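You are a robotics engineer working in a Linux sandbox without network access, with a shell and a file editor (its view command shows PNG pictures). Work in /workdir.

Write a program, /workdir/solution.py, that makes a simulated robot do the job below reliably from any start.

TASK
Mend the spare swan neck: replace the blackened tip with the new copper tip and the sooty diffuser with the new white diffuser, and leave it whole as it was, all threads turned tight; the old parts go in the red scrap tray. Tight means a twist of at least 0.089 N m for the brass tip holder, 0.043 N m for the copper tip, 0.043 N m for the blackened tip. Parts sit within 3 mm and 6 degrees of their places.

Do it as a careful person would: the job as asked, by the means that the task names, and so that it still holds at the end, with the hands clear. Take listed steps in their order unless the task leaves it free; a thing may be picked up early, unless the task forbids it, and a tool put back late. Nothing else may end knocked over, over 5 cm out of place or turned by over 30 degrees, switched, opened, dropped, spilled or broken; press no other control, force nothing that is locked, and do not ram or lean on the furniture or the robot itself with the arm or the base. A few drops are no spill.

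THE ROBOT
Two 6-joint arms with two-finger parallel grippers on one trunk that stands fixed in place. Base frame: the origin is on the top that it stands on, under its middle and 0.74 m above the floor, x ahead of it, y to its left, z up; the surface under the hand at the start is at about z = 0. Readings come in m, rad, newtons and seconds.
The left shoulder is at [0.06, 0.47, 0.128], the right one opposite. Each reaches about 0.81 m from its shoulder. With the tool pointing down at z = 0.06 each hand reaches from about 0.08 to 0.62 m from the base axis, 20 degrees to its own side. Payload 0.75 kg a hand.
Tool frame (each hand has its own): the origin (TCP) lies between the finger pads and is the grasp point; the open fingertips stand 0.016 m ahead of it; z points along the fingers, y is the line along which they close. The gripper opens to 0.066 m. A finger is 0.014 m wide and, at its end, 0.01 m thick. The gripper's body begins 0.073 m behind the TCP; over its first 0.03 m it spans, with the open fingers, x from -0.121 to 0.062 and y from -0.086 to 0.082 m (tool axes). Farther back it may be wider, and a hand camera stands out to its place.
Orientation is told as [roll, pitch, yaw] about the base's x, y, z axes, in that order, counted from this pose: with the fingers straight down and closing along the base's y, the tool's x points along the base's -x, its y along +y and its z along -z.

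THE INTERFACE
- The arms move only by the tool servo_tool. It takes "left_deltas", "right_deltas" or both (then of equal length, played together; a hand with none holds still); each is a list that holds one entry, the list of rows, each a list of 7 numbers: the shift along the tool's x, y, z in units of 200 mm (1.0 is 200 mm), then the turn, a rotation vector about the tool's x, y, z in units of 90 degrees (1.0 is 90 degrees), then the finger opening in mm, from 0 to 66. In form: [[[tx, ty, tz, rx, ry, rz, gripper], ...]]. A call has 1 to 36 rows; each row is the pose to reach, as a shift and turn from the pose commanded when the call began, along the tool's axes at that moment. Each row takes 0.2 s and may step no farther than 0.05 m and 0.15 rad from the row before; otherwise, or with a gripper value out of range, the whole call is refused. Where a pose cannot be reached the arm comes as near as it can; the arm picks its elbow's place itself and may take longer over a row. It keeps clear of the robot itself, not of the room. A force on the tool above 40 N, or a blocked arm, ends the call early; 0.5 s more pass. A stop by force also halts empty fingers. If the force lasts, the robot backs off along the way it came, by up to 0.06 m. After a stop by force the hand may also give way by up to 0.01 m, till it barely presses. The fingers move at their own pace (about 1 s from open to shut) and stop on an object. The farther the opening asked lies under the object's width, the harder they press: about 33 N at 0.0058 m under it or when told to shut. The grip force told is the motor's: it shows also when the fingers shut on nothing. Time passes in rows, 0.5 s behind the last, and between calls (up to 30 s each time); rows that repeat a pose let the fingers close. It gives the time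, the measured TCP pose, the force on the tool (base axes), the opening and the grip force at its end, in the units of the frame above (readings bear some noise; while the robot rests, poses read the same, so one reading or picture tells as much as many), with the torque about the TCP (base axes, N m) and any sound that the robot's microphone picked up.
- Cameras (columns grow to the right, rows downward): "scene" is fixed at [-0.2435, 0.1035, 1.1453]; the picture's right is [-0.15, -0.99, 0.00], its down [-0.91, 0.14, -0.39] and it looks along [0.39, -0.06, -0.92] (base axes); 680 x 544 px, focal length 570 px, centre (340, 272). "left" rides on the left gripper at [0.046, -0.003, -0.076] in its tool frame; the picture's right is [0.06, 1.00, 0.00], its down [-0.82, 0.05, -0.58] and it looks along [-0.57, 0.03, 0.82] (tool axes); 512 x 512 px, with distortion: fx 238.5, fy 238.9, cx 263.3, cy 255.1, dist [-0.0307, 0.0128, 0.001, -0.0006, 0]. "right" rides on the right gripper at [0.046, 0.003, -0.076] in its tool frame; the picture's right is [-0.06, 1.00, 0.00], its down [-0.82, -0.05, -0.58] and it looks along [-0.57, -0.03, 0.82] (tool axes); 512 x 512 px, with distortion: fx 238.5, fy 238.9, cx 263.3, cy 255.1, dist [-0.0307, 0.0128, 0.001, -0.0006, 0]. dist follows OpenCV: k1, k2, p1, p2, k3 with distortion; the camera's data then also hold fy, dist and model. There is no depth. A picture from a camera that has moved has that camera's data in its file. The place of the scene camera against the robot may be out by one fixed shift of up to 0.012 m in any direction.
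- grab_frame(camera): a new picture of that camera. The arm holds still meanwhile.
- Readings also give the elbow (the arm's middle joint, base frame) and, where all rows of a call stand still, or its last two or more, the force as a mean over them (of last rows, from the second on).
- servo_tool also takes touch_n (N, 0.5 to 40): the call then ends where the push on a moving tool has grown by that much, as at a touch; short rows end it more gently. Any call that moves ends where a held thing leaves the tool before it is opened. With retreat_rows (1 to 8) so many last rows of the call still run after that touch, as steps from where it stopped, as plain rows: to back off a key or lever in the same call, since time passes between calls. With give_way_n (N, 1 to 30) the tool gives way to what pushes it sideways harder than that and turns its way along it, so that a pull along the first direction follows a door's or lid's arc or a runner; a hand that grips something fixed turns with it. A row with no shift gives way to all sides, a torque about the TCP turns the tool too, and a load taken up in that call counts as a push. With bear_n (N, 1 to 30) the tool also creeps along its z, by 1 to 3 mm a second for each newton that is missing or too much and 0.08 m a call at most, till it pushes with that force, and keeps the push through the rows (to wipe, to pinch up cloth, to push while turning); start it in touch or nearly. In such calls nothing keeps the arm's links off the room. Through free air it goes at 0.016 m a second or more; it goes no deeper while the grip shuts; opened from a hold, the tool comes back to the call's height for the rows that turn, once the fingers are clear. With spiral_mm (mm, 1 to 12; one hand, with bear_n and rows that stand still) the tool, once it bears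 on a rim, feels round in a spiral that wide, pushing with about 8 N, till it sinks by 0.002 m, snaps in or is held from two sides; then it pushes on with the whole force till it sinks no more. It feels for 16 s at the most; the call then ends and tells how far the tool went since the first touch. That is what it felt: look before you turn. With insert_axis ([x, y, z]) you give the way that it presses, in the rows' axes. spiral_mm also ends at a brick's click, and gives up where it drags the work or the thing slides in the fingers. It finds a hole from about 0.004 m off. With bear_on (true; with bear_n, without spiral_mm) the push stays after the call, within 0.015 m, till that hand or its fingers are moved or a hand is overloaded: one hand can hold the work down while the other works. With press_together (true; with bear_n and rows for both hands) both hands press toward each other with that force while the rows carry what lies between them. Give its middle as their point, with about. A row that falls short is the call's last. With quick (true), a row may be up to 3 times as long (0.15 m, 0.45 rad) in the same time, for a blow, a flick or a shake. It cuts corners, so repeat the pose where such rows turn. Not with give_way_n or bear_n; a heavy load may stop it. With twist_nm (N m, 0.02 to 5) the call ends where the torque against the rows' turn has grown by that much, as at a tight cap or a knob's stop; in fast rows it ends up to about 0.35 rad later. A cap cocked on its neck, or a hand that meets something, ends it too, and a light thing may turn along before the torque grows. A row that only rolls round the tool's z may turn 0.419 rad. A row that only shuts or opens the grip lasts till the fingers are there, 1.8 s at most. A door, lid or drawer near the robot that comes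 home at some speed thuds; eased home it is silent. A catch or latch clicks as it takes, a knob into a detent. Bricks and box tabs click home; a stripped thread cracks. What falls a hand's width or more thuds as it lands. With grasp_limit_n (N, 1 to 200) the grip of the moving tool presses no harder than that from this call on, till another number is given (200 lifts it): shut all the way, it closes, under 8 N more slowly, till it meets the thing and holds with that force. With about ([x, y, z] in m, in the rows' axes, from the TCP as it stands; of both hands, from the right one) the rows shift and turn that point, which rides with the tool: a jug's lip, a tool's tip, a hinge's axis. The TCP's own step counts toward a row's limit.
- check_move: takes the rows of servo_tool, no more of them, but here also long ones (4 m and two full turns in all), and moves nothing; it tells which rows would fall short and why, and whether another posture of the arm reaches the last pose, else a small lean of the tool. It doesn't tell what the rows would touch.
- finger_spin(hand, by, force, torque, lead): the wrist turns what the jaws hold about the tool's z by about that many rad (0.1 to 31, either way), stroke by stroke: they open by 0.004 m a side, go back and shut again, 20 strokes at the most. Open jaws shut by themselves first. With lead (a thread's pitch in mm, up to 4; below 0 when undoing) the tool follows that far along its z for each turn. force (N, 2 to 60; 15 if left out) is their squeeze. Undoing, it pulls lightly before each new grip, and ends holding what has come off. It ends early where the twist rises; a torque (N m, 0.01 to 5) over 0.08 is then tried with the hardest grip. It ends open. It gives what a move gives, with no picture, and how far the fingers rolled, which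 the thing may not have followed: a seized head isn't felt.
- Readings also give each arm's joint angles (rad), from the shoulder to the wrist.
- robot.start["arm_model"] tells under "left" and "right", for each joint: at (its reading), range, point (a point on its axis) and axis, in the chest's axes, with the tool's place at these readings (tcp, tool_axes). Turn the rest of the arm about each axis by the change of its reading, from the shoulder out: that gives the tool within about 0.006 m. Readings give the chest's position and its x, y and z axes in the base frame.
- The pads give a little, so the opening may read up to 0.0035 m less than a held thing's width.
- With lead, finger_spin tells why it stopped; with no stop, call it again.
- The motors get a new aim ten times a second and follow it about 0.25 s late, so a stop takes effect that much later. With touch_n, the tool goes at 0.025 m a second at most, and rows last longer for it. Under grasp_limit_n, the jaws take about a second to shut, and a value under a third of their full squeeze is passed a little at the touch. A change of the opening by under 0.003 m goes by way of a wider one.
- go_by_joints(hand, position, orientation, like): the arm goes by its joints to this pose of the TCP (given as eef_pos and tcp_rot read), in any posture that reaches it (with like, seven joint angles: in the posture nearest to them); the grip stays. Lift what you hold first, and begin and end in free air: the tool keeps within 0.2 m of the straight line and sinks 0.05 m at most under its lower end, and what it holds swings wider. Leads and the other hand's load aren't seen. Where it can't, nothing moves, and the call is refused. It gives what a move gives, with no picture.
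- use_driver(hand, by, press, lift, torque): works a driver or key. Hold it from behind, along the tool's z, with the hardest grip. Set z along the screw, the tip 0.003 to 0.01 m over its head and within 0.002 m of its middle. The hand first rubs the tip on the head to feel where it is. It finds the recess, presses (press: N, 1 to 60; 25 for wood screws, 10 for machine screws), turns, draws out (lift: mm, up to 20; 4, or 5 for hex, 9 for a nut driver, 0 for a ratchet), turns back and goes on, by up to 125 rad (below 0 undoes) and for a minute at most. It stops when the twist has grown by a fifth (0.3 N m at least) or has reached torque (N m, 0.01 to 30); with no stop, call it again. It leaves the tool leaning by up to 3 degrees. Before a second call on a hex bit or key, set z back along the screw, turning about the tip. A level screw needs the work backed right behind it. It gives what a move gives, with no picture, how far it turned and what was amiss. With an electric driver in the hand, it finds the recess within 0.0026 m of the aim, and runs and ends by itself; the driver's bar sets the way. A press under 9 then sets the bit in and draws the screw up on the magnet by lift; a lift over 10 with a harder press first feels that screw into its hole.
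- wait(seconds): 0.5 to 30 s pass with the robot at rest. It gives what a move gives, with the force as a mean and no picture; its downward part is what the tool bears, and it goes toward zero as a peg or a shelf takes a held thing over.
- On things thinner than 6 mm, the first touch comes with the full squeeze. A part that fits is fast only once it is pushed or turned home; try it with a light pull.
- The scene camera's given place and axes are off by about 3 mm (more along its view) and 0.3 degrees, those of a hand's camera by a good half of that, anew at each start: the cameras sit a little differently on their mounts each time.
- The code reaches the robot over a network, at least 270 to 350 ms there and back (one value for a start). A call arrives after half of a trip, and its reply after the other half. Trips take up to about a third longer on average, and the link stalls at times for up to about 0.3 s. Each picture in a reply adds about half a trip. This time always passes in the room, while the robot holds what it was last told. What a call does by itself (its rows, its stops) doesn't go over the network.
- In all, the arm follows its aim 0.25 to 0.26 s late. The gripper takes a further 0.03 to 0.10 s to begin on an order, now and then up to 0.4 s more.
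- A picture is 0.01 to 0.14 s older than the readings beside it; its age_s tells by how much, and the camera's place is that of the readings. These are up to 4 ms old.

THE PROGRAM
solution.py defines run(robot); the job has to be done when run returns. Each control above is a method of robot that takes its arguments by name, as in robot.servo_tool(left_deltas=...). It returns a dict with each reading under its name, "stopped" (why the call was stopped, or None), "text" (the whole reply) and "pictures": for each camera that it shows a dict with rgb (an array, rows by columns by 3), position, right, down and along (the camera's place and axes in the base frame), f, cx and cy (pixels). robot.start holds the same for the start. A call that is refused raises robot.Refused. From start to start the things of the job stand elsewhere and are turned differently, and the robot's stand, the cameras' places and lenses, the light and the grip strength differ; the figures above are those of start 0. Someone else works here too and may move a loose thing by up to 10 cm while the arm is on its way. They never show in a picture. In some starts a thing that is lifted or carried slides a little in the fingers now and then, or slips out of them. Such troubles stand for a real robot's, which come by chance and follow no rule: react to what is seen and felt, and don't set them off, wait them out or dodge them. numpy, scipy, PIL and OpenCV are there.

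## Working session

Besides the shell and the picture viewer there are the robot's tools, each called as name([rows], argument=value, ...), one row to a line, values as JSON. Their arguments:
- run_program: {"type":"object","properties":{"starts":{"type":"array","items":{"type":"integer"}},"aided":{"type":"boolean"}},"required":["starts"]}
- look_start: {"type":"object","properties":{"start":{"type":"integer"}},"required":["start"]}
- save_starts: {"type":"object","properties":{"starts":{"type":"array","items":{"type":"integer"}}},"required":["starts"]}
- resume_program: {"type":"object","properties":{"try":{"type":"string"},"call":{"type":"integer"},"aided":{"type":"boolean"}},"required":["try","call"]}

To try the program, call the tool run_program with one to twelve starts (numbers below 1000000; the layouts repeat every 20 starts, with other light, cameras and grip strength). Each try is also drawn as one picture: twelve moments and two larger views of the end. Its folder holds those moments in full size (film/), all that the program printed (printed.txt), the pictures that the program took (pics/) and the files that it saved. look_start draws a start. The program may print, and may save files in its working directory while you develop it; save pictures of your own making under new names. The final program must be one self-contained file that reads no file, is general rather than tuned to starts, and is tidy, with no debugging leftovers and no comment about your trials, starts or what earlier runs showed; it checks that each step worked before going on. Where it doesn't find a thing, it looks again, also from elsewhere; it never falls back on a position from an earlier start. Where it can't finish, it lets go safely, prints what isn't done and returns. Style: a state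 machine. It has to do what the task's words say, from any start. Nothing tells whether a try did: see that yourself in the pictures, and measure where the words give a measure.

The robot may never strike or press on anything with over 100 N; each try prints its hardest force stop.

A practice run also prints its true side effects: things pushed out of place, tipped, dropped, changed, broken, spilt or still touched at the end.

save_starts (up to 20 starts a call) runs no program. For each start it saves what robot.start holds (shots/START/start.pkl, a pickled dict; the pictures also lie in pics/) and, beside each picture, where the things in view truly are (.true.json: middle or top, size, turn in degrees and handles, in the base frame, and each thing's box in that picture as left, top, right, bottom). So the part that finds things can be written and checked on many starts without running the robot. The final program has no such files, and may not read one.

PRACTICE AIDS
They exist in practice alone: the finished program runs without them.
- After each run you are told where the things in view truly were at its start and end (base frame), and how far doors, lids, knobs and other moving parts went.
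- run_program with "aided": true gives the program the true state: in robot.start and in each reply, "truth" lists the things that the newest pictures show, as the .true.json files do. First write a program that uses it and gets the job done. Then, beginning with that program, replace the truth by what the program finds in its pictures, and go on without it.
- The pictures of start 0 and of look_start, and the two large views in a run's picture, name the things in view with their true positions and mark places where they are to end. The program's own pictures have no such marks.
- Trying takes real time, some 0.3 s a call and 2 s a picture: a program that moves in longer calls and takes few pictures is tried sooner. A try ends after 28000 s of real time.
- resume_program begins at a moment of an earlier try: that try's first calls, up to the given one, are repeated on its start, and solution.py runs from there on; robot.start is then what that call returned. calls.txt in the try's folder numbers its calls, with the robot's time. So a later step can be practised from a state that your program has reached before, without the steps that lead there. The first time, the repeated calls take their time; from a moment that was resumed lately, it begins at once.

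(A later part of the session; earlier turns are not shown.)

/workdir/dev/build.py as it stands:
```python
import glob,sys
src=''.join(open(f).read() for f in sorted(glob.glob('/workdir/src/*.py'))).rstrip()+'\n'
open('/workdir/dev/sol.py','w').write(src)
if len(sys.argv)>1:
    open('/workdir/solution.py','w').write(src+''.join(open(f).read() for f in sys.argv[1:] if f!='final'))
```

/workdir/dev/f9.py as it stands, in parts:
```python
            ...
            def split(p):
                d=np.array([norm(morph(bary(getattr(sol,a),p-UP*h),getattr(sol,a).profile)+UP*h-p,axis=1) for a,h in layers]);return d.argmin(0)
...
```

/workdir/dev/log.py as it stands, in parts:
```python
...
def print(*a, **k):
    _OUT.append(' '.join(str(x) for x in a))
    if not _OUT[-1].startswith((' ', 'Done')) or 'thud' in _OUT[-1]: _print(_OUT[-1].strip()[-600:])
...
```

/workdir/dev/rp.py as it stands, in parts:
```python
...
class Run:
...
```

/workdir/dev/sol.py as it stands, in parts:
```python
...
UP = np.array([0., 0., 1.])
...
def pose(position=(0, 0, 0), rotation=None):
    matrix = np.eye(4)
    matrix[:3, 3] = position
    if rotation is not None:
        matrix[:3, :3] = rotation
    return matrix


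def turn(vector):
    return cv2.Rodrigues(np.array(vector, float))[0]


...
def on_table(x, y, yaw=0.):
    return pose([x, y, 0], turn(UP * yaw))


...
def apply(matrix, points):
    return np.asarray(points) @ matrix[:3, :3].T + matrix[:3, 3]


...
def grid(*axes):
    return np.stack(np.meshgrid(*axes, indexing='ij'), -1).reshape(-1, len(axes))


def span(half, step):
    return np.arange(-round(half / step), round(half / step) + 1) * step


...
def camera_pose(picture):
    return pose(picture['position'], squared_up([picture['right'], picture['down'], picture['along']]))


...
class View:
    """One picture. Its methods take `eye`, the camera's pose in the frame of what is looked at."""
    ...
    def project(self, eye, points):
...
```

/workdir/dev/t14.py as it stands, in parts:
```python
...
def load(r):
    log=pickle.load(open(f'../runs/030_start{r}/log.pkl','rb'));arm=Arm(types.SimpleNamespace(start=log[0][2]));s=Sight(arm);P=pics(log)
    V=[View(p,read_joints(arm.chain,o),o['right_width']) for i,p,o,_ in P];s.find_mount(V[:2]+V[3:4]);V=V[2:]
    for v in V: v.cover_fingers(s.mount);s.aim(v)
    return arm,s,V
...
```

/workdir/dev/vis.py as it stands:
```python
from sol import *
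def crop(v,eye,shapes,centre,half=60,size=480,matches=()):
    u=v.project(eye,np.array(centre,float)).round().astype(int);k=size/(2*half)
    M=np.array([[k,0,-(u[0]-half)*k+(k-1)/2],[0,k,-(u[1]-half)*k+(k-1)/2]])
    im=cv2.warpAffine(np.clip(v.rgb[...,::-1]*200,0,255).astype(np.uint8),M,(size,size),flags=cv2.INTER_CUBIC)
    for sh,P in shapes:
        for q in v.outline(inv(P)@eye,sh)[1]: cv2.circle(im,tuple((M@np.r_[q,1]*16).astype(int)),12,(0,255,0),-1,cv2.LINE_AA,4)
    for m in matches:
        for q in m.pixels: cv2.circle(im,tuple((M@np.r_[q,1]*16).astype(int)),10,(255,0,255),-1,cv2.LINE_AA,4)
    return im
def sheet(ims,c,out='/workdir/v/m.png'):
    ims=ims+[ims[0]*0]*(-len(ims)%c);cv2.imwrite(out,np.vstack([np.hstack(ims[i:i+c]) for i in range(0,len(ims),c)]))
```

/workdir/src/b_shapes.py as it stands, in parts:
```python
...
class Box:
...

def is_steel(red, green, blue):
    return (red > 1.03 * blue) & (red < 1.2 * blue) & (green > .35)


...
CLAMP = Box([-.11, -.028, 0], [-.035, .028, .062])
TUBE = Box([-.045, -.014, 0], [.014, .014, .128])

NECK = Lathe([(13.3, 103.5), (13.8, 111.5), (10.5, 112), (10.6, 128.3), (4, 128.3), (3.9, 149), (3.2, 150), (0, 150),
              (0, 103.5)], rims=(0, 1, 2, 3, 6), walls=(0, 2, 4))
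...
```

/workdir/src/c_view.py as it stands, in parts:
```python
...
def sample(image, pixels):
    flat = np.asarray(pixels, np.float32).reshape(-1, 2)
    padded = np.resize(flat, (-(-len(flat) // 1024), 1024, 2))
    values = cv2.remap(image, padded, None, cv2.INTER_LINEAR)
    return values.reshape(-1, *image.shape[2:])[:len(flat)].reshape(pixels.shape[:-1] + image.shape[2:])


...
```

```bash
cd /workdir/dev; cat > t33.py <<'E'
from rp import *
from scipy.optimize import least_squares
for s,px in ((0,[(284,232),(469,209),(264,100),(477,76)]),(3,[(299,190),(526,199),(296,44),(536,56)]),(14,[(301,204),(497,208),(300,65),(521,74)]),(18,[(322,201),(514,196),(316,70),(545,63)])):
    p=pickle.load(open(f'/workdir/shots/{s}/start.pkl','rb'))['pictures']['scene'];v=View(p,None,.066);v.camera=camera_pose(p)
    def f(x):
        P=on_table(*x[:3])@pose(rotation=turn([0,x[3],0]));w,h=x[4:]
        return (v.project(v.camera,apply(P,[[0,w,0],[0,-w,0],[0,w,h],[0,-w,h]]))-px).ravel()
    r=least_squares(f,[.35,0,0,.3,.2,.27]);print(s,np.round(r.x*1000),np.round(r.cost,1))
E
python3 t33.py
```

```text
0 [355. -73. -10. 567. 213. 300.] 0.0
3 [ 350. -104.    1. 1084.  241.  290.] 15.8
14 [291. -72. -36. 536. 209. 305.] 3.0
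18 [375. -69.   3. 565. 214. 296.] 0.2
```

```bash
cd /workdir && python3 - <<'E'
s=open('src/b_shapes.py').read()
s=s.replace('is_steel','is_warm')
s=s.replace('''TUBE = Box([-.045, -.014, 0], [.014, .014, .128])
''','''TUBE = Box([-.045, -.014, 0], [.014, .014, .128])
LEAFLET = Box([0, -.212, -.1], [.12, .212, .3])
''')
open('src/b_shapes.py','w').write(s)
s=open('src/c_view.py').read()
s=s.rstrip()+'''


def spot_leaflet(views):
    """The pose of the leaflet, which leans back behind the work, from where its cream paper ends."""
    foot, side = span(.2, .025), np.arange(.01, .1, .015)
    inside, outside = (np.r_[grid([0], foot, [margin]), grid([0], [margin - .212, .212 - margin], side)]
                       for margin in (.006, -.006))
    shifts, found = grid(np.arange(.24, .48, .005), span(.12, .008) - .07, [0]), []
    masks = [(view, view.mask(is_warm)) for view in views]
    for yaw in span(.21, .035):
        rotation = turn(UP * yaw) @ turn([0, .56, 0])
        scores = sum(sign * sample(mask, view.project(view.camera, shifts[:, None] + points @ rotation.T)).mean(1)
                     for view, mask in masks for points, sign in ((inside, 1), (outside, -1)))
        found.append((scores.max(), pose(shifts[scores.argmax()], rotation)))
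    return max(found, key=lambda result: result[0])[1]


'''
open('src/c_view.py','w').write(s)
s=open('src/g_bench.py').read().replace('is_steel','is_warm');open('src/g_bench.py','w').write(s)
E
python3 dev/build.py; cd dev; cat > t34.py <<'E'
from rp import *
ims=[]
for name in '033_start0 033_start3 035_start14 035_start18 035_start6 033_start9 033_start1 033_start7'.split():
    R=Run(name);V=[R.view(n) for n in R.pics if n<26][2:];t=time.process_time();P=spot_leaflet(V)
    print(name,len(V),P[:2,3],np.degrees(np.arctan2(-P[0,1],P[1,1])),'%.1fs'%(time.process_time()-t))
    c=apply(P,[0,-.1,.02]);v=max(V,key=lambda v:sample(v.clear,v.project(v.camera,apply(P,grid([0],span(.2,.02),[0,.05])))).mean())
    ims.append(crop(v,v.camera,[(Box([0,-.212,0],[.001,.212,.3]),P)],apply(v.camera,[0,-.2,1]),240,400))
sheet(ims,4)
E
python3 t34.py
```

```text
033_start0 10 [ 0.34 -0.05] 2.0053522829578814 1.2s
033_start3 10 [ 0.35 -0.09] -0.0 1.1s
035_start14 10 [ 0.3  -0.09] -4.010704565915763 1.1s
035_start18 10 [ 0.36 -0.06] 2.0053522829578814 1.4s
035_start6 10 [ 0.34 -0.05] 12.032113697747288 1.4s
033_start9 10 [ 0.36 -0.09] 8.021409131831525 1.4s
033_start1 10 [ 0.34 -0.03] -12.032113697747288 1.2s
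033_start7 10 [ 0.33 -0.04] -12.032113697747288 1.5s
```

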